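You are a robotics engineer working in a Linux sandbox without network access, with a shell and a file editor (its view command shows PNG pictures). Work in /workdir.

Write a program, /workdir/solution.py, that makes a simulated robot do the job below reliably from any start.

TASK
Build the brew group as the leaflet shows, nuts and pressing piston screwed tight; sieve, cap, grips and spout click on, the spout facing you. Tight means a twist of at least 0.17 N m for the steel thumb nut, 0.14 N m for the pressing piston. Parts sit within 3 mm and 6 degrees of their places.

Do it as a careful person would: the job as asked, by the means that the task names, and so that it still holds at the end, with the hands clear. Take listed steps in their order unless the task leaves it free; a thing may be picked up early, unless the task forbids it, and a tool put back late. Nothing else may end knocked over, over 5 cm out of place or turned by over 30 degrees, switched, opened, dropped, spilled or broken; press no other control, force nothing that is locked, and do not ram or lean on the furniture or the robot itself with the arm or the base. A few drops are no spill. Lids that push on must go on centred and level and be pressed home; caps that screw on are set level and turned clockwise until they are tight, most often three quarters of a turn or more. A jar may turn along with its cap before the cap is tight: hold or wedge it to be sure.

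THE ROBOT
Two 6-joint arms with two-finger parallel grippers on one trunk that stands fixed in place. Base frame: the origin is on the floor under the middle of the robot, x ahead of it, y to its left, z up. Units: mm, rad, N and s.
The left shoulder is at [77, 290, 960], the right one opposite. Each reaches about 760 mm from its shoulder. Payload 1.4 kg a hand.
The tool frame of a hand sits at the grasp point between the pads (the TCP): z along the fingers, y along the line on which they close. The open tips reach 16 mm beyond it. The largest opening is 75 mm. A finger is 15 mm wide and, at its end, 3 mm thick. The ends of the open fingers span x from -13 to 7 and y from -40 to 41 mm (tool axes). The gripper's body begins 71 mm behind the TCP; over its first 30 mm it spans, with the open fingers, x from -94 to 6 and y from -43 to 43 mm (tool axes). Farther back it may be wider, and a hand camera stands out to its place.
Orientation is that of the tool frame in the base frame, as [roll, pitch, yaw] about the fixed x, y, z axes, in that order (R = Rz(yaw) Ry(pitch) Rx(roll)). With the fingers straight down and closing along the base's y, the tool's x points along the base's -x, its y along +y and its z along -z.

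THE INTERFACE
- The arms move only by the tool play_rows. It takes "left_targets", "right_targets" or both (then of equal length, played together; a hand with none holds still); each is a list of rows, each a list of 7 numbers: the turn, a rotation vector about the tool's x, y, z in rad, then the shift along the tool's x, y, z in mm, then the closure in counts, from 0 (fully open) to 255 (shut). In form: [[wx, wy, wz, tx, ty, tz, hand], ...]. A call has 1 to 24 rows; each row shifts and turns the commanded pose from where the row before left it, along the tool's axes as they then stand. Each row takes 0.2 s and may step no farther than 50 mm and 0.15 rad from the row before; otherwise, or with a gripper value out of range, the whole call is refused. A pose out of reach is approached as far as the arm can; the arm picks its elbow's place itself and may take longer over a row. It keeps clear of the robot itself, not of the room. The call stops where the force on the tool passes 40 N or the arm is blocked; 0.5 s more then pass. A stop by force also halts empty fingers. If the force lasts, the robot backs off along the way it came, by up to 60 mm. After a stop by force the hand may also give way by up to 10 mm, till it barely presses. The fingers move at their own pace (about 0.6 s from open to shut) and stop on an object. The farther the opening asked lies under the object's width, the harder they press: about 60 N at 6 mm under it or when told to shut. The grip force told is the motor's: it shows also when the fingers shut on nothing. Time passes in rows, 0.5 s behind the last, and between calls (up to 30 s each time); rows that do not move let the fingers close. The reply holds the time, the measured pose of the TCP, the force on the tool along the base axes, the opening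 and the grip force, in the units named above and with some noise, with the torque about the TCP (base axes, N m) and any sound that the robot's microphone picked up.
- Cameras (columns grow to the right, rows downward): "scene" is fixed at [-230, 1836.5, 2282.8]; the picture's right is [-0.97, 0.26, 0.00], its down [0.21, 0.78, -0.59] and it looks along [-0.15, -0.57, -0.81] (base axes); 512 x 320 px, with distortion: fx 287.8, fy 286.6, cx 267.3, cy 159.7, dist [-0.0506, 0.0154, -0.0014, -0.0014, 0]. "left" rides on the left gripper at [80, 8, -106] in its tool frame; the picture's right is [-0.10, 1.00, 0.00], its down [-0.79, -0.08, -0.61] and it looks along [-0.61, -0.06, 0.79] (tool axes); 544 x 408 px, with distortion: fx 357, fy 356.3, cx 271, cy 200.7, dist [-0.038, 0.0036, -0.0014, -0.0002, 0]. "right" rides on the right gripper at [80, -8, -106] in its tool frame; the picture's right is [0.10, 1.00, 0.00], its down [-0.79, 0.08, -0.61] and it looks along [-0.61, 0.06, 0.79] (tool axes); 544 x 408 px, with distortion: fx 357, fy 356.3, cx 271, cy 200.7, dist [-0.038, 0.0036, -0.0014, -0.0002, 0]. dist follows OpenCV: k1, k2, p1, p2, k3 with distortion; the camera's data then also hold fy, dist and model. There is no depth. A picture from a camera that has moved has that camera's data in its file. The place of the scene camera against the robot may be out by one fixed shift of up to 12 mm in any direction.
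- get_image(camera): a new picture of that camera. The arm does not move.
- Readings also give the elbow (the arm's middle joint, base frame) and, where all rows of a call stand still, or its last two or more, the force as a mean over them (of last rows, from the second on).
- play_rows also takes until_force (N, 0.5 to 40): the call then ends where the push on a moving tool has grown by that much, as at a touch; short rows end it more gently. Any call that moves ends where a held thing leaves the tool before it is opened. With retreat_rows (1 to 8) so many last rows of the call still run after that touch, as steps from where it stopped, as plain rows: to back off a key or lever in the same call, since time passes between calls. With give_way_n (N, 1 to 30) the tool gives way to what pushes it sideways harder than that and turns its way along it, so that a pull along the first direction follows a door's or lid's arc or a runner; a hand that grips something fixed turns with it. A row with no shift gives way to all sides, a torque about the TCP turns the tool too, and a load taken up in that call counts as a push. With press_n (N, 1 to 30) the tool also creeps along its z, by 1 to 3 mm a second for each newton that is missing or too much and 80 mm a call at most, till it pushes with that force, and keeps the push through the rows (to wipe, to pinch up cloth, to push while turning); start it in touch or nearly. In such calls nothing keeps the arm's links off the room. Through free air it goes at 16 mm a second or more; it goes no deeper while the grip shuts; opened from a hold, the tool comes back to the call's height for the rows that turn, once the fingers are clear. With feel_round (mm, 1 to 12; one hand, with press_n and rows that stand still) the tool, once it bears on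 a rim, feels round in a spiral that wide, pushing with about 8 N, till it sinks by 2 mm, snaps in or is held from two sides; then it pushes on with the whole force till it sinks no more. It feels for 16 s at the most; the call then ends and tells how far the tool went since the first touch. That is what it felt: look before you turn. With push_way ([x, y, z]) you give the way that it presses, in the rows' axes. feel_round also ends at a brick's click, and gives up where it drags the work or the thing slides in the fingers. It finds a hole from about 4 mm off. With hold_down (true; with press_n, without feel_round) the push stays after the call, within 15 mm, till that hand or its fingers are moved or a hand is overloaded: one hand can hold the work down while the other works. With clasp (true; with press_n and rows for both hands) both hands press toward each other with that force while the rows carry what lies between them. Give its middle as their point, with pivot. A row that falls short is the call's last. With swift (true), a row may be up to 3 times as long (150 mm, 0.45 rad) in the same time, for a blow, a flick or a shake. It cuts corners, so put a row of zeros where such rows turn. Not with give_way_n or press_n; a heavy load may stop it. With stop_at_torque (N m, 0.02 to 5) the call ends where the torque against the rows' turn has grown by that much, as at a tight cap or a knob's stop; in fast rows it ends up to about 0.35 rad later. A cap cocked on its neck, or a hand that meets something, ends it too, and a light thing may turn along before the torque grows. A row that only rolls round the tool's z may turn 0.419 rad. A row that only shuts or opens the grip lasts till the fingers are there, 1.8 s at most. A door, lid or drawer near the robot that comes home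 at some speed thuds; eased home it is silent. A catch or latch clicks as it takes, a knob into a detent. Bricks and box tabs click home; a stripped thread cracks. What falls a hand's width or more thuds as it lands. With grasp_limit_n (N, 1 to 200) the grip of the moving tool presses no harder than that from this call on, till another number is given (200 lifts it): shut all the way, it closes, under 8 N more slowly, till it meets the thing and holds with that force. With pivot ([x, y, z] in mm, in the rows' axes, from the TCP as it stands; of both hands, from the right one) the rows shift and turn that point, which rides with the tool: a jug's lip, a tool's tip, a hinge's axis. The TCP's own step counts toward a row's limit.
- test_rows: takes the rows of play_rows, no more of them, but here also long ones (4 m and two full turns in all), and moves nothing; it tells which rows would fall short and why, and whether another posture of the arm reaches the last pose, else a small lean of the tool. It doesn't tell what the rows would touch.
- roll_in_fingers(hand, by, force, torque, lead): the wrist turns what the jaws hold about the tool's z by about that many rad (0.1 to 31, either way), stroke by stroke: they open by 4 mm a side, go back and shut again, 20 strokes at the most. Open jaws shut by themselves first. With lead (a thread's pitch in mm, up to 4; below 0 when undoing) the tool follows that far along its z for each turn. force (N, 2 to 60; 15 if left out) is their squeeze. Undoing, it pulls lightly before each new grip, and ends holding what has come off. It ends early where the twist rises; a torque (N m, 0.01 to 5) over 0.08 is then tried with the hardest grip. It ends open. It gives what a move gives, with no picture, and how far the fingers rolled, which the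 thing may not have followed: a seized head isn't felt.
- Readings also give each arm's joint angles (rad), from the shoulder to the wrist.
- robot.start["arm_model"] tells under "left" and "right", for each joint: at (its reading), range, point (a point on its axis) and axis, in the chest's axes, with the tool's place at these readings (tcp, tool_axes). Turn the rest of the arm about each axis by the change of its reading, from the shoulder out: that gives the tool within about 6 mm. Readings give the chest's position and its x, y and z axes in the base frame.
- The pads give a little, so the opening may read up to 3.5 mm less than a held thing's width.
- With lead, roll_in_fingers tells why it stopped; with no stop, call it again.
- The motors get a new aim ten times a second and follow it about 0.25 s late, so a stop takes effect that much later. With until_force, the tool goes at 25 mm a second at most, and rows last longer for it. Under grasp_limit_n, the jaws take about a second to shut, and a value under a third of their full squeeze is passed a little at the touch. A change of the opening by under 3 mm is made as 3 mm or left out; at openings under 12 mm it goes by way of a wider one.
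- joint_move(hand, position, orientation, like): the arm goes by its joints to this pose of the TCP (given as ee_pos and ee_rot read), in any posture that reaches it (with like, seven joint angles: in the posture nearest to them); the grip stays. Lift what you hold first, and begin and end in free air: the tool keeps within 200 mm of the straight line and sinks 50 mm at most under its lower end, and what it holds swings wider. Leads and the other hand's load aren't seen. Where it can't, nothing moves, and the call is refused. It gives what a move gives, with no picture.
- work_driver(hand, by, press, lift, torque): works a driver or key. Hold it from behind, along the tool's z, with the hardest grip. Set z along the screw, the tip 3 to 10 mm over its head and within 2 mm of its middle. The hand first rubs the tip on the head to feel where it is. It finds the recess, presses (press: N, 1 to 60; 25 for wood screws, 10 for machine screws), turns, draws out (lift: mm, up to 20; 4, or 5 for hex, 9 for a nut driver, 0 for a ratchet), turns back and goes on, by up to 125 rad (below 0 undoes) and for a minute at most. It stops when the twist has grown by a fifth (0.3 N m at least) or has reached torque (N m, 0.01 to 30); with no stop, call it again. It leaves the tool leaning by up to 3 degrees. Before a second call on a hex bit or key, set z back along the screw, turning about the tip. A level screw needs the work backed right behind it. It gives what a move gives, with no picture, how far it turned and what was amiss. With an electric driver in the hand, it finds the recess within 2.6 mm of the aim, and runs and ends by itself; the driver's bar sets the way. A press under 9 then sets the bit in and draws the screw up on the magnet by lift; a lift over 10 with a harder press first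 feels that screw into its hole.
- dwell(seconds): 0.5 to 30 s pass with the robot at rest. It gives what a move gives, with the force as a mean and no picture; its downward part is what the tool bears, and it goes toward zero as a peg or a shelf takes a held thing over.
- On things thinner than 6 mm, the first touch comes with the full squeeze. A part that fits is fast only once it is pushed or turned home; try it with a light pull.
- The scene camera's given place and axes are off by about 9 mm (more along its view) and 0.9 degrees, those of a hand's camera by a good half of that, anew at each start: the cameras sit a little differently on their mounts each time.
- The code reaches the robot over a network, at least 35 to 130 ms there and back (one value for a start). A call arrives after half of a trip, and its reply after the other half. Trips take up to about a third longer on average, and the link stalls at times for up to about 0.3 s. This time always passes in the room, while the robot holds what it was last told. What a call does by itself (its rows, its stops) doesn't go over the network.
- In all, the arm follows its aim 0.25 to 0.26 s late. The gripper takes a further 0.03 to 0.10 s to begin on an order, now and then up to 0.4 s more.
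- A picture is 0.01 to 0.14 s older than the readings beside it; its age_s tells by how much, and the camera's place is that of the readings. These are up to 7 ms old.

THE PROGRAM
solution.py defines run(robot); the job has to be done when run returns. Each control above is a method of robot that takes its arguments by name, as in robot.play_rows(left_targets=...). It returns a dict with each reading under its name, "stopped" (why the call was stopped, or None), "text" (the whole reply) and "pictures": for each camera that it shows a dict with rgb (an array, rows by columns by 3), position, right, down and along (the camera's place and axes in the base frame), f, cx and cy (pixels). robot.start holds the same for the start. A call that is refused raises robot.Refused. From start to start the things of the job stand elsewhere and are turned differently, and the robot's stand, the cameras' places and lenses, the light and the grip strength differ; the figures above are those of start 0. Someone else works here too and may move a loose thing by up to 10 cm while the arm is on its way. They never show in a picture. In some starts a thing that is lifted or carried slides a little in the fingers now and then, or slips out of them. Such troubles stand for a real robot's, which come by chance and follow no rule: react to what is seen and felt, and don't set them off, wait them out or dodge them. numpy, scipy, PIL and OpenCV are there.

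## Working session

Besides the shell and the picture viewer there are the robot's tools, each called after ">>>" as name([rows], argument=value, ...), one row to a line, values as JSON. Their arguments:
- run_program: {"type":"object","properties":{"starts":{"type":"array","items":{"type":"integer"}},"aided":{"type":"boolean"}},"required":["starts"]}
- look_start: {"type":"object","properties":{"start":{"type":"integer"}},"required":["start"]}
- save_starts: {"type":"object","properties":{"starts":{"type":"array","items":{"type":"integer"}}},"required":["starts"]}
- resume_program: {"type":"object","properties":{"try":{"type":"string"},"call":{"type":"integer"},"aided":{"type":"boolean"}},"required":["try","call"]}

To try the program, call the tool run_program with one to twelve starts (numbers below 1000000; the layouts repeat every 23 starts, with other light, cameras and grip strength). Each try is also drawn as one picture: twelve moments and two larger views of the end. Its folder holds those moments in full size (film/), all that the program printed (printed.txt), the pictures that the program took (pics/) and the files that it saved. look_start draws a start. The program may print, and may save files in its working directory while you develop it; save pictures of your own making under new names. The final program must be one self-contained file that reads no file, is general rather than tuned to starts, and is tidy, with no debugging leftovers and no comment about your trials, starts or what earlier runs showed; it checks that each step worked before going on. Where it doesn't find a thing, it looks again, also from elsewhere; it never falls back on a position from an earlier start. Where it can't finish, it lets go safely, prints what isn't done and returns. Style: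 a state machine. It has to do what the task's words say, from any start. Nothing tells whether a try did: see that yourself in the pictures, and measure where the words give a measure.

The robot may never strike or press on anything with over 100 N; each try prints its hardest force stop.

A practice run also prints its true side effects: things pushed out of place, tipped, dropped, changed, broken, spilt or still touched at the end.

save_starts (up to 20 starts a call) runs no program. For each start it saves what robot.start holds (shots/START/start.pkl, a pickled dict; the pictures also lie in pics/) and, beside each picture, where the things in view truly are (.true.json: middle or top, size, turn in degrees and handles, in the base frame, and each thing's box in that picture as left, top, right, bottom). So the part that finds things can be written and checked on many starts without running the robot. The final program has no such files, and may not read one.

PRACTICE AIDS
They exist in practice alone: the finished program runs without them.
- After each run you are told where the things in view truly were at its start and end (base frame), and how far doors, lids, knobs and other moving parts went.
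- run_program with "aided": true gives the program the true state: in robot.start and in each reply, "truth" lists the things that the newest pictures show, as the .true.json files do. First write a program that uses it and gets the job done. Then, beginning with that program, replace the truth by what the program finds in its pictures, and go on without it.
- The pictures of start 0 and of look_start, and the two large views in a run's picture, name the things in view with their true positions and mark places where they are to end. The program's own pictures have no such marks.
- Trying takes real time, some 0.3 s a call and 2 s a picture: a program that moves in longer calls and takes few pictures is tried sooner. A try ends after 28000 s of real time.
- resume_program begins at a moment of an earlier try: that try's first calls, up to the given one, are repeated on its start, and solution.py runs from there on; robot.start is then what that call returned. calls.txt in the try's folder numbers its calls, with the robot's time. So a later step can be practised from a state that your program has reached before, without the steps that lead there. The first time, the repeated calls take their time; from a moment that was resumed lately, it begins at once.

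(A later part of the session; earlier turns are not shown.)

```bash
cd /workdir && wc -l src/* && cat src/e_kinematics.py && cat src/j_space.py
```

```text
   102 src/a_base.py
   220 src/b_solid.py
    50 src/c1_gripper.py
   151 src/c2_parts.py
    36 src/c3_steps.py
   216 src/d_vision.py
    77 src/e_kinematics.py
   299 src/f_arm.py
    60 src/g_bench.py
   203 src/h_eyes.py
   288 src/i_find.py
   136 src/j_space.py
   260 src/k_grasp.py
    52 src/l_drag.py
    50 src/l_screw.py
   573 src/m_worker.py
   230 src/n_job.py
    82 src/z_dev.py
  3085 total
# ---------------------------------------------------------------- the arm's kinematics
# Joints: yaw, shoulder, elbow, wrist pitch, wrist lean and roll, counted alike for both arms.

SHOULDERS = {hand: np.array([60.0, 300.0 * SIDE[hand], 960.0]) for hand in HANDS}
AXES = (2, 1, 1, 1, 0, 2)
LIMBS = np.array([[0, 0, 0], [20, 0, 0], [0, 0, 264], [-60, 0, 245], [0, 0, -74], [0, 0, 0]], float)
WRIST_TO_TOOL = pose([-44, 0, -166.3], np.diag([-1.0, 1, -1]))
PITCH_ZERO = np.array([0, 0, 0, np.pi, 0, 0])
JOINT_RANGE = np.array([[-2.4, -1.2, 0.42, -1.535, -1.535, -2.059], [2.4, 2.05, 3.0, 1.535, 1.535, 2.059]])


def about(axis, angles):
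    """Rotation matrices about a coordinate axis."""
    i, j = (axis + 1) % 3, (axis + 2) % 3
    R = np.zeros(np.shape(angles) + (3, 3))
    R[..., axis, axis] = 1
    R[..., i, i] = R[..., j, j] = np.cos(angles)
    R[..., j, i] = np.sin(angles)
    R[..., i, j] = -R[..., j, i]
    return R


def joint_frames(hand, q):
    """The tool's pose, and each joint's place and axis, for one set of joint angles or a stack of them."""
    q = np.asarray(q) - PITCH_ZERO
    R, p, places, axes = np.broadcast_to(np.eye(3), q.shape[:-1] + (3, 3)), SHOULDERS[hand], [], []
    for k, axis in enumerate(AXES):
        p = p + R @ LIMBS[k]
        R = R @ about(axis, q[..., k])
        places.append(p)
        axes.append(R[..., axis])
    T = np.zeros(q.shape[:-1] + (4, 4))
    T[..., :3, :3], T[..., :3, 3], T[..., 3, 3] = R, p, 1
    return T @ WRIST_TO_TOOL, np.stack(places, -2), np.stack(axes, -2)


def forward(hand, q):
    return joint_frames(hand, q)[0]


def jacobian(hand, q):
    """How the joints shift and turn the tool, along the base axes."""
    T, places, axes = joint_frames(hand, q)
    return np.c_[np.cross(axes, T[:3, 3] - places), axes].T


def inverse(hand, T):
    """The joint angles for a tool pose or a stack of them. Out of reach, the elbow comes out straight."""
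    W = T @ inv(WRIST_TO_TOOL)
    w = W[..., :3, 3] - SHOULDERS[hand]
    yaw = np.arctan2(w[..., 1], w[..., 0])
    R = about(2, -yaw) @ W[..., :3, :3]
    pitch, lean = np.arctan2(R[..., 0, 2], R[..., 2, 2]), -np.arcsin(R[..., 1, 2].clip(-1, 1))
    roll = np.arctan2(R[..., 1, 0], R[..., 1, 1])
    out = np.hypot(w[..., 0], w[..., 1]) - LIMBS[4, 2] * np.sin(pitch) - LIMBS[1, 0]
    up = w[..., 2] - LIMBS[4, 2] * np.cos(pitch)
    upper, fore = np.linalg.norm(LIMBS[2:4], axis=1)
    bend = np.arccos(((out ** 2 + up ** 2 - upper ** 2 - fore ** 2) / (2 * upper * fore)).clip(-1, 1))
    shoulder = np.arctan2(out, up) - np.arctan2(fore * np.sin(bend), upper + fore * np.cos(bend))
    elbow = bend - np.arctan2(LIMBS[3, 0], LIMBS[3, 2])
    return np.stack([yaw, shoulder, elbow, np.pi + pitch - shoulder - elbow, lean, roll], -1)


def leeway(q, elbow=0.58):
    """How far the nearest joint is from the end of its range. An elbow that is nearly straight is unsteady."""
    return np.minimum(np.minimum(q - JOINT_RANGE[0], JOINT_RANGE[1] - q).min(-1), q[..., 2] - elbow)


def read_joints(hand, reading):
    """The joint angles that best agree with both the joints and the tool pose of a reading."""
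    raw, s = reading[hand + "_joint angles"], SIDE[hand]
    q = np.array([-s * raw[0], raw[1], raw[3], raw[4], s * (raw[5] - np.pi / 2), s * raw[6]])
    miss = reading[hand + "_ee_pos"] - forward(hand, q)[:3, 3]
    J = jacobian(hand, q)[:3]
    return q + J.T @ np.linalg.solve(J @ J.T + 200.0 ** 2 * np.eye(3), miss)


# ---------------------------------------------------------------- free space, paths and viewpoints

TRUNK = (box((-140, 152), (-450, 450), (0, 958)), box((-60, 45), (-45, 45), (0, 2000)))
AMPLE = 20.0
HAND_CORNERS = np.r_[PALM.extremes[::4], CAMERA_ARM.pieces[1].corners, [(-94, y, -54) for y in (-45, 45)]]


def hand_pose(p, heading, pitch=0.0, lean=0.0):
    """Fingers down and their backs toward the heading, then pitched toward the heading."""
    return pose(p) @ turn(Z, heading) @ turn(X, lean) @ turn(Y, np.pi - pitch)


def parking(arm):
    return arm.joints_for(hand_pose((290, 440 * SIDE[arm.hand], 990), 0.2 * SIDE[arm.hand]))


class Space:
    """What one arm has to keep clear of."""

    def __init__(self, arm, bench, but=None, balls=()):
        """Balls cover the other arm."""
        self.arm, self.bench, self.balls = arm, bench, list(balls)
        self.graze, self.give = 2, 0  # how far the fingertips may reach into the floor, and the hand into things: the arm yields
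        self.margin = 4  # how much larger than it is the gripper's body counts
        clouds = [thing.cloud for thing in bench.things if thing is not but and thing is not arm.held]
        self.points = np.concatenate([bench.holders, *clouds])
        self.tree = cKDTree(self.points)

    def gap(self, solid, T, points):
        """How far a solid is from the points, up to what is ample."""
        local = apply(inv(T), points)
        local = local[(abs(local - solid.middle) < solid.half + AMPLE).all(1)]
        return solid.distance(local).min() + self.give if len(local) else AMPLE

    def finger_gap(self, tool, width, points):
        return min(self.gap(solid, tool @ T, points) for solid, T in self.arm.shapes(width)[:2])

    def sunk(self, tool, width):
        """How far the fingers would reach into the floor."""
        return max(0, *[-self.height(apply(tool @ T, solid.extremes)) for solid, T in self.arm.shapes(width)[:2]])

    def height(self, points):
        """How far the lowest of the points is above the table, the boards and the foreign things."""
        floor = on_plan(self.bench.clutter, points)
        if points[:, 2].min() < BOARD_TOP + 2 * AMPLE:
            floor = np.maximum(floor, self.bench.ground(points, 2))
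        return (points[:, 2] - floor).min()

    def clearance(self, q, width=None):
        """The room round the arm, its hand and what it holds."""
        arm, T = self.arm, self.arm.true_pose(q)
        centres, radii = arm.balls(q)
        gaps = [AMPLE, (self.tree.query(centres[5:12], distance_upper_bound=100)[0] - radii[5:12]).min() + 3 - 2 * self.margin,
                self.height(centres[5:12] - radii[5:12, None] * (Z - 0.7 * X))]
        gaps += [(piece.distance(centres[7:]) - radii[7:]).min() - 5 for piece in TRUNK]
        gaps += [(np.linalg.norm(centres[:, None] - c, axis=2) - radii[:, None] - r).min() - 30 for c, r in self.balls]
        if min(gaps) < 0:
            return min(gaps)
        low, high = (centres - radii[:, None])[12:].min(0) - AMPLE, (centres + radii[:, None])[12:].max(0) + AMPLE
        points = self.points[self.points[:, 2] > low[2]]
        points = points[((points > low) & (points < high)).all(1)]
        for k, (solid, place) in enumerate(arm.shapes(width)):
            margin, graze = (0, self.graze) if k < 2 else (self.margin, -4)
            gaps += [self.gap(solid, T @ place, points) - margin, self.height(apply(T @ place, solid.extremes)) + graze]
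        if arm.held:
            cloud = apply(T @ arm.in_hand, arm.held.solid.cloud[::3])
            gaps += [self.tree.query(cloud, distance_upper_bound=AMPLE)[0].min() - 2, self.height(cloud)]
            gaps += [(np.linalg.norm(cloud[::5, None] - c, axis=2) - r).min() for c, r in self.balls]
        return min(gaps)

    def passable(self, a, b, ends, margin):
        """Whether a straight joint path is free. Near the ends of the whole way it may be as tight as they are."""
        path = np.array(stepped(self.arm.hand, [a, b], 12, 0.08))
        for q in path[np.argsort(np.arange(len(path)) * 0.618 % 1)]:
            here = self.arm.true_pose(q)[:3, 3]
            if self.clearance(q) < min(margin, *[gap - 1.5 + 0.12 * np.linalg.norm(here - end) for end, gap in ends]):
                return False
        return True

    def over(self, q):
        """Postures above a posture, some of them drawn back toward the shoulder."""
        T = self.arm.true_pose(q)
        back = unit((SHOULDERS[self.arm.hand] - T[:3, 3]) * [1, 1, 0])
        moves = [up * Z + inward * back for up, inward in ((35, 0), (80, 0), (40, 60), (140, 0), (110, 70), (190, 60), (190, 150))]
        moves += [-60 * T[:3, 2], (0, 90 * SIDE[self.arm.hand], 12), (60, 170 * SIDE[self.arm.hand], 90)]
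        postures = self.arm.rough_joints(np.array([pose(move) @ T for move in moves]))
        postures[:, 3] = postures[:, 3].clip(-1.48, 1.48)
        return [*postures[leeway(postures) > 0.03], q - [0, 0.3, 0, 0, 0, 0]]

    def path(self, goal, patient=True):
        """A free way from where the arm is to a goal, or None. Where the usual postures fail, random ones join them."""
        ends, home = np.array([self.arm.q, goal]), parking(self.arm)
        nodes = [*ends, *self.over(ends[0]), *self.over(goal), *[np.r_[q[0], home[1:]] for q in ends]]
        for count in (0, 60, 150) if patient else (0,):
            moves = RANDOM.normal(0, 50, (count, 3)) + 40 * Z
            scattered = [self.arm.rough_joints(pose(move) @ self.arm.true_pose(q)) for move in moves for q in ends]
            nodes += [q for q in scattered if leeway(q) > 0.05 and self.clearance(q) > 6][:count // 3]
            if (way := self.shortest(np.array(nodes), 5 if count else 12)) is not None:
                return way
        return None

    def shortest(self, nodes, margin):
        """The shortest free way from the first posture to the second, or None."""
        ends = [(self.arm.true_pose(q)[:3, 3], self.clearance(q)) for q in nodes[:2]]
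        lengths = np.linalg.norm((nodes[:, None] - nodes) * [4, 4, 3, 2, 2, 1], axis=2) + 0.2
        ways, done = [(0.0, 0.0, [0])], set()
        while ways:
            _, length, way = heapq.heappop(ways)
            if way[-1] in done or len(way) > 1 and not self.passable(*nodes[way[-2:]], ends, margin):
                continue
            if way[-1] == 1:
                return nodes[way[1:]]
            done.add(way[-1])
            for k in set(range(len(nodes))) - done:
                heapq.heappush(ways, (length + lengths[way[-1], k] + lengths[k, 1] * (k != 1), length + lengths[way[-1], k], way + [k]))
        return None

    def viewpoint(self, points, distance, cameras=(), elevation=50, screens=()):
        """A posture from which the hand's camera sees the points well, and from another side than other cameras."""
        arm, middle = self.arm, points.mean(0)
        sight = unit([0, -0.14, 1])
        options = np.array(list(itertools.product(range(-165, 180, 15), range(-30, 55, 10), (1, 1.2, 1.5, 1.9))))
        poses = np.array([hand_pose(middle, heading * DEG, pitch * DEG) @ pose(-apply(arm.mount, scale * distance * sight))
                          for heading, pitch, scale in options])
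        postures, eyes = arm.rough_joints(poses), (poses @ arm.mount)[:, :3, 3]
        costs = 1.5 * np.log(options[:, 2]) + abs(60 - options[:, 1] - elevation) / 90 + 0.05 * abs(postures[:, 5])
        for camera in cameras:
            costs += 1.5 * (unit(eyes - middle) @ unit(camera[:3, 3] - middle)) ** 4
        best = np.inf, None
        for k in np.argsort(costs):
            if costs[k] < best[0] and leeway(postures[k]) > 0.07 and all(self.clearance(postures[k], w) > 14 for w in (WIDEST, 24)):
                hidden = View(None, [Link(pose(eyes[k]))], screens).hidden(points).mean()
                best = min(best, (costs[k] + 2 * hidden, postures[k]), key=first)
        return best
```

```bash
cd /workdir && cat src/f_arm.py && cat src/k_grasp.py
```

```text
# ---------------------------------------------------------------- one arm: where it truly is, and how to command it

STIFFNESS = np.array([80, 80, 80, 10, 10, 10]) * 1000.0  # N mm for each rad
FRICTION = np.array([5, 9, 7.5, 9, 9.2, 10.5]) / 1000  # how far a moving joint trails its command without a load
BACKLASH = np.array([3.1, 1.5, 0.2, 0.35, 1.6, 0.8]) / 1000
FLEX = np.array([0, 0.3, 0.7, 11.0, 15.0, 0]) / 1e6  # bend that the motors do not see, rad for each N mm
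# An arm's errors: six joint offsets, the shift of its foot and the tilt of its foot.
ERROR_MEAN = np.array([0, 0.022, 0, 0, 0, 0, 0, 0, 1.2, 0, -0.017])
ERROR_SPREAD = np.array([0.01, 0.012, 0.015, 0.06, 0.03, 0.05, 4, 4, 5, 0.005, 0.01])
HAND_SET = shift(z=-0.7) @ turn(Y, -0.0042)  # how the hand truly sits on the wrist
MID_REACH = np.array([0, 0.8, 1.3, 1.04, 0, 0])


def weight_torques(hand, q):
    T, places, axes = joint_frames(hand, q)
    points = np.array([places[1:3].mean(0), places[2:4].mean(0), places[3], places[4], apply(T, [-40, 0, -100])])
    borne = np.array([[14], [10], [4.5], [4], [7]]) * np.tri(5, 6, 1)
    return (borne * (np.cross(points[:, None] - places, -Z) * axes).sum(2)).sum(0)


def weight_bend(hand, q):
    """How much more than in mid-reach the arm's own weight bends its joints."""
    return FLEX * (weight_torques(hand, q) - [0, 9500, 5500, 400, 0, 0])


def foot(hand, errors):
    """Where an arm's foot stands, given that the arm was set up to read true in mid-reach."""
    tilt = pose(R=rot([*errors[9:11], 0]))
    read, true = forward(hand, [MID_REACH, MID_REACH + errors[:6]])[:, :3, 3]
    return pose(read - apply(tilt, true) + errors[6:9]) @ tilt


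class Arm:
    def __init__(self, hand, reading):
        self.hand, self.mount, self.tint = hand, nominal_mount(hand), np.zeros(2)
        self.q = read_joints(hand, reading)
        self.aim, self.slack, self.bias = self.q.copy(), np.zeros(6), np.zeros(6)
        self.width, self.closure = reading[hand + "_gripper_width"], 0
        self.held, self.in_hand = None, None
        self.calibrate(ERROR_MEAN)

    def calibrate(self, errors):
        self.errors, self.foot = errors, foot(self.hand, errors)

    def resistance(self, q):
        """How far the joints droop under their command, and how far they trail it as they move."""
        sag = weight_torques(self.hand, q) / STIFFNESS
        return 0.028 * sag + (self.pushing(q, -WEIGHT.get(self.held.kind, 0.1) * Z) if self.held else 0), FRICTION + 0.1 * abs(sag)

    @property
    def at_ease(self):
        """The aim that keeps the arm where it is, with no force."""
        return self.q - self.resistance(self.q)[0]

    def note(self, reading, aims):
        """Takes in a reading after the joints were sent along the aims."""
        q, moved = self.q, self.q + self.slack
        for aim in aims:
            droop, friction = self.resistance(aim)
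            q = q.clip(aim + droop - friction, aim + droop + friction)
            moved = moved.clip(q - BACKLASH, q + BACKLASH)
            self.aim, self.slack = aim, moved - q
        self.q, self.width = read_joints(self.hand, reading), reading[self.hand + "_gripper_width"]

    @property
    def bent(self):
        """The joint angles with their play and bend."""
        return self.q + self.slack + weight_bend(self.hand, self.q)

    @property
    def tool(self):
        return self.true_pose(self.bent)

    def true_pose(self, bent):
        return self.foot @ forward(self.hand, bent + self.errors[:6]) @ HAND_SET

    def pose_at(self, q):
        return self.true_pose(q + weight_bend(self.hand, q))

    def rough_joints(self, T):
        return inverse(self.hand, inv(self.foot) @ T @ inv(HAND_SET)) - self.errors[:6]

    def joints_for(self, T):
        q = self.rough_joints(T)
        return q - weight_bend(self.hand, q)

    def lead(self, path):
        """Aims that lie far enough ahead of a path for the joints to follow it against their friction and play."""
        aims, q, side = [], self.q + self.slack, ((self.aim - self.at_ease) / FRICTION).clip(-1, 1) / 2
        for target in path:
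            moves, (droop, friction) = abs(target - q) > 0.0003, self.resistance(target)
            side, q = np.where(moves, np.sign(target - q), side), np.where(moves, target, q)
            aims.append(target + side * (friction + BACKLASH) - droop)
        return aims

    def driving(self, joints, steps):
        """Aims that take some joints through steps from where they are, while friction holds the others."""
        aims = np.tile(self.at_ease, (len(steps), 1))
        aims[:, joints] = np.array(self.lead(self.q + self.slack + steps))[:, joints]
        return aims

    def trimming(self, steps):
        """Aims that bring the joints a small step further, always from the same side."""
        swings = np.outer([2.2, 2.2, -0.8, -0.8], self.resistance(self.q)[1])
        return self.at_ease + steps + self.slack - BACKLASH + self.bias + swings

    def pushing(self, q, force, point=None):
        """What to add to an aim so that the tool pushes with a force at a point."""
        J = jacobian(self.hand, q)
        torque = np.zeros(3) if point is None else np.cross(point - self.pose_at(q)[:3, 3], force)
        return J.T @ np.r_[force, torque] / STIFFNESS

    def rows(self, aims, closures):
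        poses = forward(self.hand, np.array([self.aim, *aims]))
        return [[*step[3:], *step[:3], closure] for step, closure in zip(offset(poses[:-1], poses[1:]).tolist(), closures)]

    def shapes(self, width=None):
        """The gripper's solids with their poses in the tool frame."""
        half = (self.width if width is None else width) / 2
        return [(FINGERS[self.hand, s], shift(y=s * half)) for s in (1, -1)] + [(PALM, np.eye(4)), (CAMERA_ARM, np.eye(4))]

    def balls(self, q):
        """Centres and radii of balls that cover the upper arm, the forearm, the wrist and the hand."""
        T, places, _ = joint_frames(self.hand, q + self.errors[:6])
        centres = np.r_[np.linspace(places[1], places[2], 5), np.linspace(places[2], places[3], 7)[1:], places[4:5],
                        apply(T, HAND_BALLS[:, :3])]
        return apply(self.foot, centres), np.r_[np.full(5, 60.0), np.full(5, 45.0), 55, 62, HAND_BALLS[:, 3]]


class Levers:
    """How three joints steer a point of the tool: some drive it along an axis, the others trim it sideways."""

    def __init__(self, arm, point, axis):
        J = jacobian(arm.hand, arm.q + arm.errors[:6])
        self.J = J = J[:3] + np.cross(J[3:].T, arm.tool[:3, :3] @ point).T

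        def worth(joints):
            return abs(unit(J[:, joints[0]]) @ axis * np.linalg.det(unit(J[:, joints].T))) * (0.6 if 2 in joints else 1)

        drive, *trims = max([1, 3, 4], [1, 2, 4], [3, 1, 4], [2, 1, 4], key=worth)
        self.drives, self.trims = ([drive], trims) if axis[2] > 0.5 else ([3, 4], [1])
        self.rate = self.steps(axis, self.drives)
        self.rate /= axis @ J @ self.rate

    def steps(self, way, joints=None):
        """The turns of the joints that best move the point along a way."""
        steps, joints = np.zeros(6), joints or self.drives + self.trims
        steps[joints] = np.linalg.pinv(self.J[:, joints]) @ way
        return steps

    def aside(self, way):
        """How far the driving joints alone would miss the end of a way."""
        return np.linalg.norm(way - self.J @ self.steps(way, self.drives))


def closure_for(width):
    return int(round(255 * (1 - np.clip(width, 0, WIDEST) / WIDEST)))


def stepped(hand, waypoints, length=40.0, angle=0.13):
    """The straight joint path through the waypoints, cut into steps no longer than given; the first is left out."""
    path = []
    for a, b in zip(waypoints, waypoints[1:]):
        poses = forward(hand, np.linspace(a, b, 9))
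        far = np.linalg.norm(np.diff(poses[:, :3, 3], axis=0), axis=1).max() / length
        wide = np.linalg.norm(rotvec(poses[:-1, :3, :3].transpose(0, 2, 1) @ poses[1:, :3, :3]), axis=1).max() / angle
        path += list(np.linspace(a, b, int(8 * max(far, wide)) + 2)[1:])
    return path


class Body:
    """The robot's two arms, and the calls that move them."""

    def __init__(self, robot):
        self.robot, self.reading = robot, robot.start
        self.arms = {hand: Arm(hand, robot.start) for hand in HANDS}
        self.snapped = False

    def other(self, arm):
        return self.arms[OTHER[arm.hand]]

    def rest(self, arm):
        """Makes the arm's command its present pose."""
        aim = arm.at_ease.clip(*JOINT_RANGE)
        T = forward(arm.hand, aim)
        with contextlib.suppress(self.robot.Refused):
            self.reading = self.robot.joint_move(hand=arm.hand, position=T[:3, 3].tolist(),
                                                 orientation=Rotation.from_matrix(T[:3, :3]).as_euler("xyz").tolist())
        arm.note(self.reading, [aim])

    def take_in(self, arm, reading, aims):
        trace_motion(arm, reading, aims)
        self.reading = reading
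        for sound in re.findall(r"\b(snap|click|pop)\b", reading["text"]):
            self.snapped = sound != "pop"
        arm.note(reading, aims)
        self.other(arm).note(reading, [])
        trace_call(arm, reading)

    def play(self, arm, orders, width=None, **options):
        """Sends aims for the joints and widths for the fingers to an arm, in turn. Tells whether all were carried out."""
        pace, rows, done = 3 if options.get("swift") else 1, [], True
        for order in orders if width is None else [width, *orders]:
            path = [rows[-1][0] if rows else arm.aim]
            if np.ndim(order):
                path = stepped(arm.hand, path + [order.clip(*JOINT_RANGE)], 49 * pace, 0.147 * pace)
            else:
                arm.closure = closure_for(order)
            rows += [(aim, arm.closure) for aim in path]
        while rows and done:
            (aims, closures), rows = zip(*rows[:24]), rows[24:]
            self.take_in(arm, self.robot.play_rows(**{arm.hand + "_targets": arm.rows(aims, closures)}, **options), aims)
            done = not self.reading["stopped"] and "out of reach" not in self.reading["text"]
        if not done:
            self.rest(arm)
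        if arm.held and arm.width < 2.5:
            lost, arm.held = arm.held, None
            lost.T = arm.tool @ arm.in_hand
            raise Trouble("the %s slipped from the fingers" % lost.kind)
        return done

    def follow(self, arm, waypoints, length=40.0, width=None):
        """Moves along straight joint paths and eases into the last waypoint."""
        path = stepped(arm.hand, [arm.q + arm.slack, *waypoints], length, 0.125)
        arm.bias = arm.bias.clip(-0.005, 0.005) if length > 20 else arm.bias
        before = path[-2] if len(path) > 1 else arm.q + arm.slack
        return self.play(arm, arm.lead(path[:-1] + [0.2 * before + 0.8 * path[-1], path[-1], path[-1]]), width)

    def line(self, arm, target, length=15.0, width=None):
        """Moves the tool in a straight line."""
        start = arm.tool
        twist = offset(start, target)
        count = int(np.linalg.norm(twist[:3]) / (0.95 * length)) + 1
        return self.follow(arm, [arm.joints_for(nudge(start, twist * k / count)) for k in range(1, count + 1)], length, width)

    def correct(self, arm, target):
        """Takes out most of a small error with all joints."""
        miss, ahead = arm.joints_for(target) - arm.q - arm.slack, arm.aim - arm.at_ease
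        _, friction = arm.resistance(arm.q)
        lag = np.where(np.sign(miss) * ahead > 0.5 * friction, np.minimum(abs(ahead), 1.2 * friction), 0.85 * friction + BACKLASH)
        self.play(arm, [arm.at_ease + (abs(miss) > 0.0015) * (miss + np.sign(miss) * lag)])

    def settle(self, arm, target, point, axis=Z, within=0.5, short=(-1.0, 1.0), tries=8, span=15.0):
        """Brings a point of the tool over its target, short of it along an axis by so much. Gives the error left.

        The joints land a little off at random, so a few are trimmed again and again while friction holds the rest.
        A wrong roll counts as much as it shifts what lies a span away from the point.
        """
        trims = []
        for attempt in range(tries + 1):
            levers, miss = Levers(arm, point, axis), apply(target, point) - apply(arm.tool, point)
            roll = -offset(arm.tool, target)[5]
            rolling = roll * np.eye(6)[5] * (span * abs(roll) > 0.6 * within)
            steps = rolling + levers.steps(miss - levers.J @ rolling)
            arm.bias[trims] = (arm.bias + 0.6 * steps - 0.3 * steps.clip(-0.005, 0.005))[trims].clip(-0.025, 0.025)
            ahead, error, hover = -miss @ axis, np.hypot(levers.aside(miss), span * roll), min(np.mean(short), 5.5)
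            level, true = short[0] - 0.15 * attempt < ahead < short[1] + 0.15 * attempt, error < within * (1 + 0.15 * attempt)
            trace('     settle', error, ahead, levers.drives, steps * 1000)
            tilted = np.linalg.norm(offset(arm.tool, target)[3:5]) > 2.5 * DEG and attempt in (0, 1, 4)
            if attempt == tries or level and true and not tilted:
                return error
            if (error > 5 or tilted) and ahead > -2:
                trims = []
                if attempt:
                    self.rest(arm)
                self.correct(arm, pose(max(hover, 2) * levers.J @ levers.rate) @ target)
                continue
            heights = np.interp(range(6), (1, 4), (5.5, hover))
            aims = arm.driving([] if level else levers.drives, steps + np.outer(heights, levers.rate))
            trims = [] if true else levers.trims + [5] * bool(rolling[5])
            aims[2:, trims] = arm.trimming(steps)[:, trims]
            self.play(arm, aims[2 * level:])

    def advance(self, arm, target, point, axis, depth):
        """Drives a point of the tool through its target, so deep against an axis, while friction holds the trimmed joints."""
        levers, miss = Levers(arm, point, axis), apply(target, point) - apply(arm.tool, point)
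        steps = levers.steps(miss) + np.outer(np.interp(range(6), (0, 4), (min(-miss @ axis - 1, 3), -depth)), levers.rate)
        eased = arm.at_ease + steps[-1] * np.isin(range(6), levers.drives)
        self.play(arm, [*arm.driving(levers.drives, steps), eased])

    def push(self, arm, point, axis, force, stir=0.0):
        """Pushes with a point of the tool against an axis, ever harder up to a force, while a sideways force goes round."""
        levers = Levers(arm, point, axis)
        rates = levers.steps(-axis) * np.linalg.norm(levers.J, axis=0)
        lag = np.sign(rates) * (abs(rates) > 0.25) * arm.resistance(arm.q)[1]
        efforts = np.r_[np.linspace(0.2, 0.4, 10 if stir else 1), 0.45, 0.6, 0.8, np.ones(7 if stir else 3), 0.7, 0.4, 0.15, 0]
        angles = np.arange(len(efforts)) * 0.9
        stirs = stir * np.interp(angles, (0, 9, 17, 20), (0.5, 1, 1.2, 0))
        forces = np.c_[stirs * np.cos(angles), stirs * np.sin(angles), -force * efforts] @ swing(Z, axis).T
< truncated lines 290-311 >
...late": [((x, 0, 6.5), Y, 57.5, 4, abs(x) / 40) for x in (0, -25, 25, -50, 50)]
    + [((s * 45.8, 0, 5.5), X, 60.4, 1.5, 1.8) for s in (1, -1)] + [((s * 45, 0, 7), X, 62, 2, 3) for s in (1, -1)],
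    "thumb nut": [((0, 0, 10), X, 24.6, 4, 0)],
    "pressing piston": [((0, 0, 52), X, 27.8, 7, 0), ((0, 0, 27.7), X, 46, 6, 1.5)],
    "plunger": [((0, 0, 26), X, 11.8, 4, 0), ((0, 0, 22), X, 11.8, 3, 0.5), ((0, 0, 15), Z, 30, 3, 2)],
    "cap": [((0, 0, 8), X, 23.9, 5, 0)],
    "spout": [((0, 0, 10), X, 15.8, 6, 0), ((0, -12, 14.1), Y, 39.8, 2.5, 1)],
    "grip": [((0, 0, 7.3), Y, 30, 4, 0), ((0, 0, 7.3), X, 14, 4, 0.3)],
}
NO_WAY = 12  # the cost of a pose from which a part cannot go straight to its seat
Grasp = collections.namedtuple("Grasp", "T width cost")
Move = collections.namedtuple("Move", "cost arm grasp pick opening goal")


@functools.cache
def grasps(kind):
    """The tool poses, in a part's frame, that hold it with nothing but the pads touching."""
    found, tilts = [], np.arange(-180, 180, 6 if kind == "locking pin" else 10) * DEG
    for point, axis, width, depth, cost in HOLDS[kind]:
        down = X if axis[2] else -Z
        for sign, tilt in itertools.product((1, -1) if kind in NOT_ROUND or axis[2] else (1,), tilts):
            T = pose(point, np.c_[np.cross(sign * axis, down), sign * axis, down]) @ turn(Y, tilt) @ shift(0.2 * depth - 1, 0, depth - TIP)
            cloud = apply(inv(T), SOLIDS[kind].cloud)
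            margin = np.where(abs(cloud[:, 1]) > width / 2 + 1.2, 1.8, -0.4)
            fingers = min((FINGERS["left", s].distance(cloud - s * width / 2 * Y) - margin).min() for s in (1, -1))
            if fingers > 0 and cloud[cloud[:, 0] < 110, 2].min() > -56:
                found.append(Grasp(T, width, cost))
    return found


def alike(kind, T):
    """All the poses in which a part lies just as it does at T."""
    if kind not in NOT_ROUND:
        T = T @ turn(Z, np.arctan2(T[2, 1], T[2, 0]) + np.pi / 2)
    poses = T @ symmetries(kind)
    if kind in EITHER_WAY_UP:
        poses = np.concatenate([poses, poses @ shift(z=2 * SOLIDS[kind].middle[2]) @ turn(X, np.pi)])
    return poses


def steady_rests(kind, now):
    """The rests to lay a part down in, none worse than its present one, each in the ways that differ to the fingers."""
    found = []
    for rest in rests(kind):
        rolls = kind not in NOT_ROUND and abs(rest[2, 2]) < 0.99
        steady = sum(falls_back(kind, rest, turn(axis, 7 * DEG) @ rest) for axis in (X, Y, -X, -Y)) >= 3
        if (steady or rolls) and lean_of(kind, rest) < lean_of(kind, now) + 20 * DEG:
            found += list(alike(kind, rest)[::1 if kind in NOT_ROUND else 12 if rolls else 24])
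    return found


def strain(arm, tools, ways):
    """How awkward tool poses are for an arm that also has to get away from them along the ways; inf where it cannot."""
    costs, downward = np.full(tools.shape[:-2], np.inf), (tools[..., 2, 2] < 0) & (abs(tools[..., 2, 1]) < 0.5)
    tools = tools[downward]
    postures = arm.rough_joints(tools)
    spare = np.min([leeway(postures)] + [leeway(arm.rough_joints(pose(way) @ tools)) + 0.03 for way in ways], 0)
    lowest = (tools[:, 2, :3] @ HAND_CORNERS.T).min(1) + tools[:, 2, 3]
    cost = (3 * (0.25 - spare).clip(0) + 0.08 * postures[:, 5] ** 2 + 0.3 * postures[:, 4] ** 2
            + 0.6 * np.arccos(-tools[:, 2, 2].clip(-1, 1)) ** 2 + 3 * tools[:, 2, 1] ** 2)
    costs[downward] = np.where((spare > 0.08) & (lowest > TABLE + 4), cost, np.inf)
    return costs


def tightness(space, tool, way, width):
    """The least clearance along a straight way from a tool pose."""
    least = AMPLE
    for share in np.linspace(0, 1, int(np.linalg.norm(way) / 18) + 2):
        least = min(least, space.clearance(space.arm.rough_joints(pose(share * way) @ tool), width))
        if least < 0:
            break
    return least


def cheapest(costs, surcharge, limit=np.inf, most=40):
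    """The least cost and its index, where a surcharge that takes time to reckon is added as needed."""
    best = limit, None
    for k in np.argsort(costs)[:most]:
        if costs[k] < best[0] - 0.05:
            best = min(best, (costs[k] + surcharge(k), k), key=first)
    return best if best[1] is not None else (np.inf, None)


def askew(tools, yaw, roll):
    """Tool poses that are turned about their fingertips: round the vertical, and so that one finger is the higher."""
    turned = turn(Z, yaw * DEG) @ tools @ turn(X, roll * DEG)
    turned[..., :3, 3] = tools[..., :3, 3] + PAD[2, 3] * (tools - turned)[..., :3, 2]
    return turned


class Picks:
    """The ways to pick a part up as it lies. Bold ones are askew, pass close by things or stop short at a board's edge."""

    def __init__(self, spaces, grasps_, thing, bold=False):
        self.spaces, self.grasps, self.cloud = {arm: copy.copy(space) for arm, space in spaces.items()}, grasps_, thing.cloud
        for space in self.spaces.values():
            space.graze, space.margin, space.give = (9, 1.5, 3) if bold else (4, 4, 0)
        yaws = (0, -12, 12, -25, 25, -38, 38)[:1 if not bold else 3 if thing.solid.radius > 35 else 7]
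        twists = list(itertools.product(yaws, (0, -12, 12) if bold else (0,)))
        square = alike(thing.kind, thing.T) @ np.array([grasp.T for grasp in grasps_])[:, None]
        self.tools = np.concatenate([askew(square, *twist) for twist in twists], 1)
        own = np.add.outer([grasp.cost for grasp in grasps_], np.abs(twists).sum(1).repeat(square.shape[1]) / 20)
        self.strain = {arm: own if arm.held else strain(arm, self.tools, [LIFT * Z]) + own for arm in spaces}
        self.best = functools.cache(self.best)

    def opening(self, arm, tool, width):
        """A surcharge for a tight spot, and how wide to open the fingers there."""
        best, space = (np.inf, 0), self.spaces[arm]
        if arm.held:
            return 0, width
        shut = min(space.finger_gap(tool, width + 2 * spare, space.points) for spare in (0, 3))
        for spare in (10, 6, 3.5) + (14,) * bool(space.give) if shut > 0.5 else ():
            opening = min(width + 2 * spare, WIDEST)
            gap = min(tightness(space, tool, LIFT * Z, opening), 2 * space.finger_gap(tool, opening, self.cloud) - space.give)
            cost = 0.05 * max(5 + space.give - gap, 0) ** 2 + 0.1 * max(5 - shut, 0) + 0.08 * abs(10 - spare)
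            cost += 0.3 * space.sunk(tool, opening)
            best = min(best, (cost if gap > 0.5 else np.inf, opening))
            if gap > 4 + space.give or gap < -8:
                break
        return best

    def best(self, arm, g):
        return cheapest(self.strain[arm][g], lambda k: self.opening(arm, self.tools[g, k], self.grasps[g].width)[0], most=60)

    def move(self, cost, arm, g, goal):
        tool = self.tools[g, self.best(arm, g)[1]]
        return Move(cost, arm, self.grasps[g], tool, self.opening(arm, tool, self.grasps[g].width)[1], goal)


class Handling:
    """The ways in which the arms can take one part and bring it to its seat, or to a better place on the bench."""

    def __init__(self, arms, bench, thing, step, seat):
        """A part in hand keeps its grasp."""
        self.bench, self.thing, self.kind, self.grasps = bench, thing, thing.kind, grasps(thing.kind)
        if holders := [arm for arm in arms if arm.held is thing]:
            arms, self.grasps = holders, [Grasp(inv(arm.in_hand), arm.width + 1, 0) for arm in holders]
        self.holds = np.array([grasp.T for grasp in self.grasps])[:, None]
        self.spaces = {arm: Space(arm, bench, thing) for arm in arms}
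        self.pairs = list(itertools.product(arms, range(len(self.grasps))))
        self.way_in = (step.depth + 22 - 12 * seat[2, 2]) * seat[:3, 2]
        self.places = seat @ shift(z=0 if step.torque else step.proud) @ symmetries(self.kind) @ self.holds
        tilt = np.arccos(-self.places[..., 2, 2].clip(-1, 1))
        self.place_strain = {arm: strain(arm, self.places, [self.way_in]) + step.fuss * tilt ** 2 for arm in arms}
        for costs in self.place_strain.values() if step.torque else ():  # room for the first quarter turn
            costs += sum(np.roll(costs - costs.min(1, keepdims=True, initial=99), k, 1).clip(0, 0.6) for k in (2, 4, 6))
        self.place, self.picks = functools.cache(self.place), Picks(self.spaces, self.grasps, thing)

    def place(self, arm, g):
        def surcharge(k):
            for raised in (0, 3):
                tool, width = shift(z=raised) @ self.places[g, k], self.grasps[g].width
                gap = min(tightness(self.spaces[arm], tool, self.way_in, width + spare) for spare in (0, 2 * LET_GO))
                if gap > 0.5:
                    return 0.2 * max(6 - gap, 0) + raised
            return np.inf
        return cheapest(self.place_strain[arm][g], surcharge)

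    def to_seat(self, T=None):
        """The best move straight to the seat, as the part lies or from another pose, or None. Its goal is counted from the seat."""
        picks = self.picks if T is None else Picks(self.spaces, self.grasps, Thing(self.kind, T))
        least = np.array([picks.strain[arm][g].min() + self.place_strain[arm][g].min() for arm, g in self.pairs])

        def surcharge(k):
            cost = self.place(*self.pairs[k])[0]
            return cost + picks.best(*self.pairs[k])[0] - least[k] if np.isfinite(cost) else cost

        cost, k = cheapest(least, surcharge, most=80)
        return None if k is None else picks.move(cost, *self.pairs[k], symmetries(self.kind)[self.place(*self.pairs[k])[1]])

    def free_spots(self, allowed):
        """Level places with room round them: some handy for each arm, and one between them."""
        bench, radius = self.bench, self.thing.solid.radius
        taken = np.zeros(PLAN.shape[:2], bool)
        taken[cells_of(next(iter(self.spaces.values())).points)] = True
        ground = bench.ground(PLAN)
        level = np.maximum(depth_in(ground > TABLE), depth_in(ground == TABLE))
        room = np.minimum(depth_in(~taken), bench.room - 10) - radius
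        worth = np.where(allowed & (level > radius + 8) & (room > 12), 5 * room.clip(None, 50), -np.inf)
        for anchor in ((430, 290), (430, -270), (400, 0), (360, 330), (360, -300)):
            cell = np.unravel_index((worth - np.linalg.norm(PLAN[..., :2] - anchor, axis=2)).argmax(), worth.shape)
            if np.isfinite(worth[cell]):
                yield np.r_[PLAN[cell][:2], ground[cell]]
            worth[np.linalg.norm(PLAN - PLAN[cell], axis=2) < 60] = -np.inf

    def prospects(self, poses):
        """What it would cost to bring the part to its seat from each of the poses; where it cannot be, how it leans."""
        tools = np.array([alike(self.kind, T) for T in poses])[:, None] @ self.holds
        own = np.array([grasp.cost for grasp in self.grasps])
        costs = [strain(arm, tools, [LIFT * Z]).min(2) + own + [self.place(arm, g)[0] for g in range(len(own))]
                 for arm in self.spaces]
        return np.minimum(np.min(costs, (0, 2)), NO_WAY + 4 * lean_of(self.kind, poses[0]))

    def to_bench(self, allowed=True, bold=False, limit=np.inf):
        """The best move to a place on the bench, or None. A part may be let go tilted where it drops into its rest."""
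        picks = Picks(self.spaces, self.grasps, self.thing, True) if bold else self.picks
        options, extremes, onward = [], self.thing.solid.extremes, {}
        for spot, rest in itertools.product(self.free_spots(allowed), steady_rests(self.kind, self.thing.T)):
            poses = np.array([standing(*spot, yaw) @ rest for yaw in np.arange(0, 360, 20) * DEG])
            rested = poses[:1] if self.kind not in NOT_ROUND and abs(rest[2, 2]) > 0.99 else poses
            after = np.resize(self.prospects(rested), len(poses))
            for arm, g in self.pairs:
                least, axis = picks.strain[arm][g].min() + 0.5 * lean_of(self.kind, rest), (rest @ self.grasps[g].T)[:3, 1]
                for tilt in (0, -10, 10, -20, 20, -30, 30) if np.isfinite(least) and abs(axis[2]) < 0.5 else ():
                    tipped = turn(unit(axis * [1, 1, 0]), tilt * DEG) @ rest
                    if tilt == 0 or falls_back(self.kind, rest, turn(unit(axis * [1, 1, 0]), 1.4 * tilt * DEG) @ rest):
                        goals = poses @ inv(rest) @ shift(z=-apply(tipped, extremes)[:, 2].min()) @ tipped
                        costs = least + after + strain(arm, goals @ self.grasps[g].T, [LIFT * Z]) + abs(tilt) / 60
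                        options += [(costs[k], arm, g, goals[k], rested[k % len(rested)], after[k])
                                    for k in np.argsort(costs)[:5] if costs[k] < limit]

        def surcharge(k):
            _, arm, g, goal, T, prospect = options[k]
            extra = picks.best(arm, g)[0] - picks.strain[arm][g].min()
            if np.isfinite(extra):
                gap = tightness(self.picks.spaces[arm], goal @ self.grasps[g].T, LIFT * Z, min(self.grasps[g].width + 16, WIDEST))
                extra += 0.2 * max(6 - gap, 0) if gap > 0.5 else np.inf
            if np.isfinite(extra) and prospect < NO_WAY:
                if T.tobytes() not in onward:
                    onward[T.tobytes()] = move.cost if (move := self.to_seat(T)) else NO_WAY + 4 * lean_of(self.kind, T)
                extra += onward[T.tobytes()] - prospect
            return extra

        cost, k = cheapest(np.array([option[0] for option in options]), surcharge, limit, None)
        return None if k is None else picks.move(cost, *options[k][1:4])

    def detour(self, allowed=True, limit=np.inf):
        """A move to the bench for less than a limit, or None; a bold one only where it saves much."""
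        move = self.to_bench(allowed, False, limit)
        limit = move.cost if move else limit
        return limit > 7 and self.to_bench(allowed, True, limit - 2.5) or move

    def next_move(self):
        """The best move, or None, and whether it goes straight to the seat."""
        direct = self.to_seat()
        detour = None if direct and direct.cost < 3.3 else self.detour(limit=direct.cost - 1 if direct else np.inf)
        return detour or direct, bool(direct and not detour)

    def anyhow(self):
        """The easiest move that lays a held part on the bench, however it then comes to lie."""
        (arm, _), extremes = self.pairs[0], apply(inv(self.grasps[0].T), self.thing.solid.extremes)
        options = itertools.product(self.free_spots(True), range(-90, 91, 30), (-20, 0, 20, 40))
        tools = [hand_pose(spot, heading * DEG, pitch * DEG) for spot, heading, pitch in options]
        tools = np.array([shift(z=max(TIP, -(extremes @ T[2, :3]).min())) @ T for T in tools])
        goals = tools @ inv(self.grasps[0].T)
        costs = strain(arm, tools, [LIFT * Z]) + [lean_of(self.kind, T) for T in goals]
        return Move(costs.min(), arm, self.grasps[0], None, None, goals[costs.argmin()])
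```

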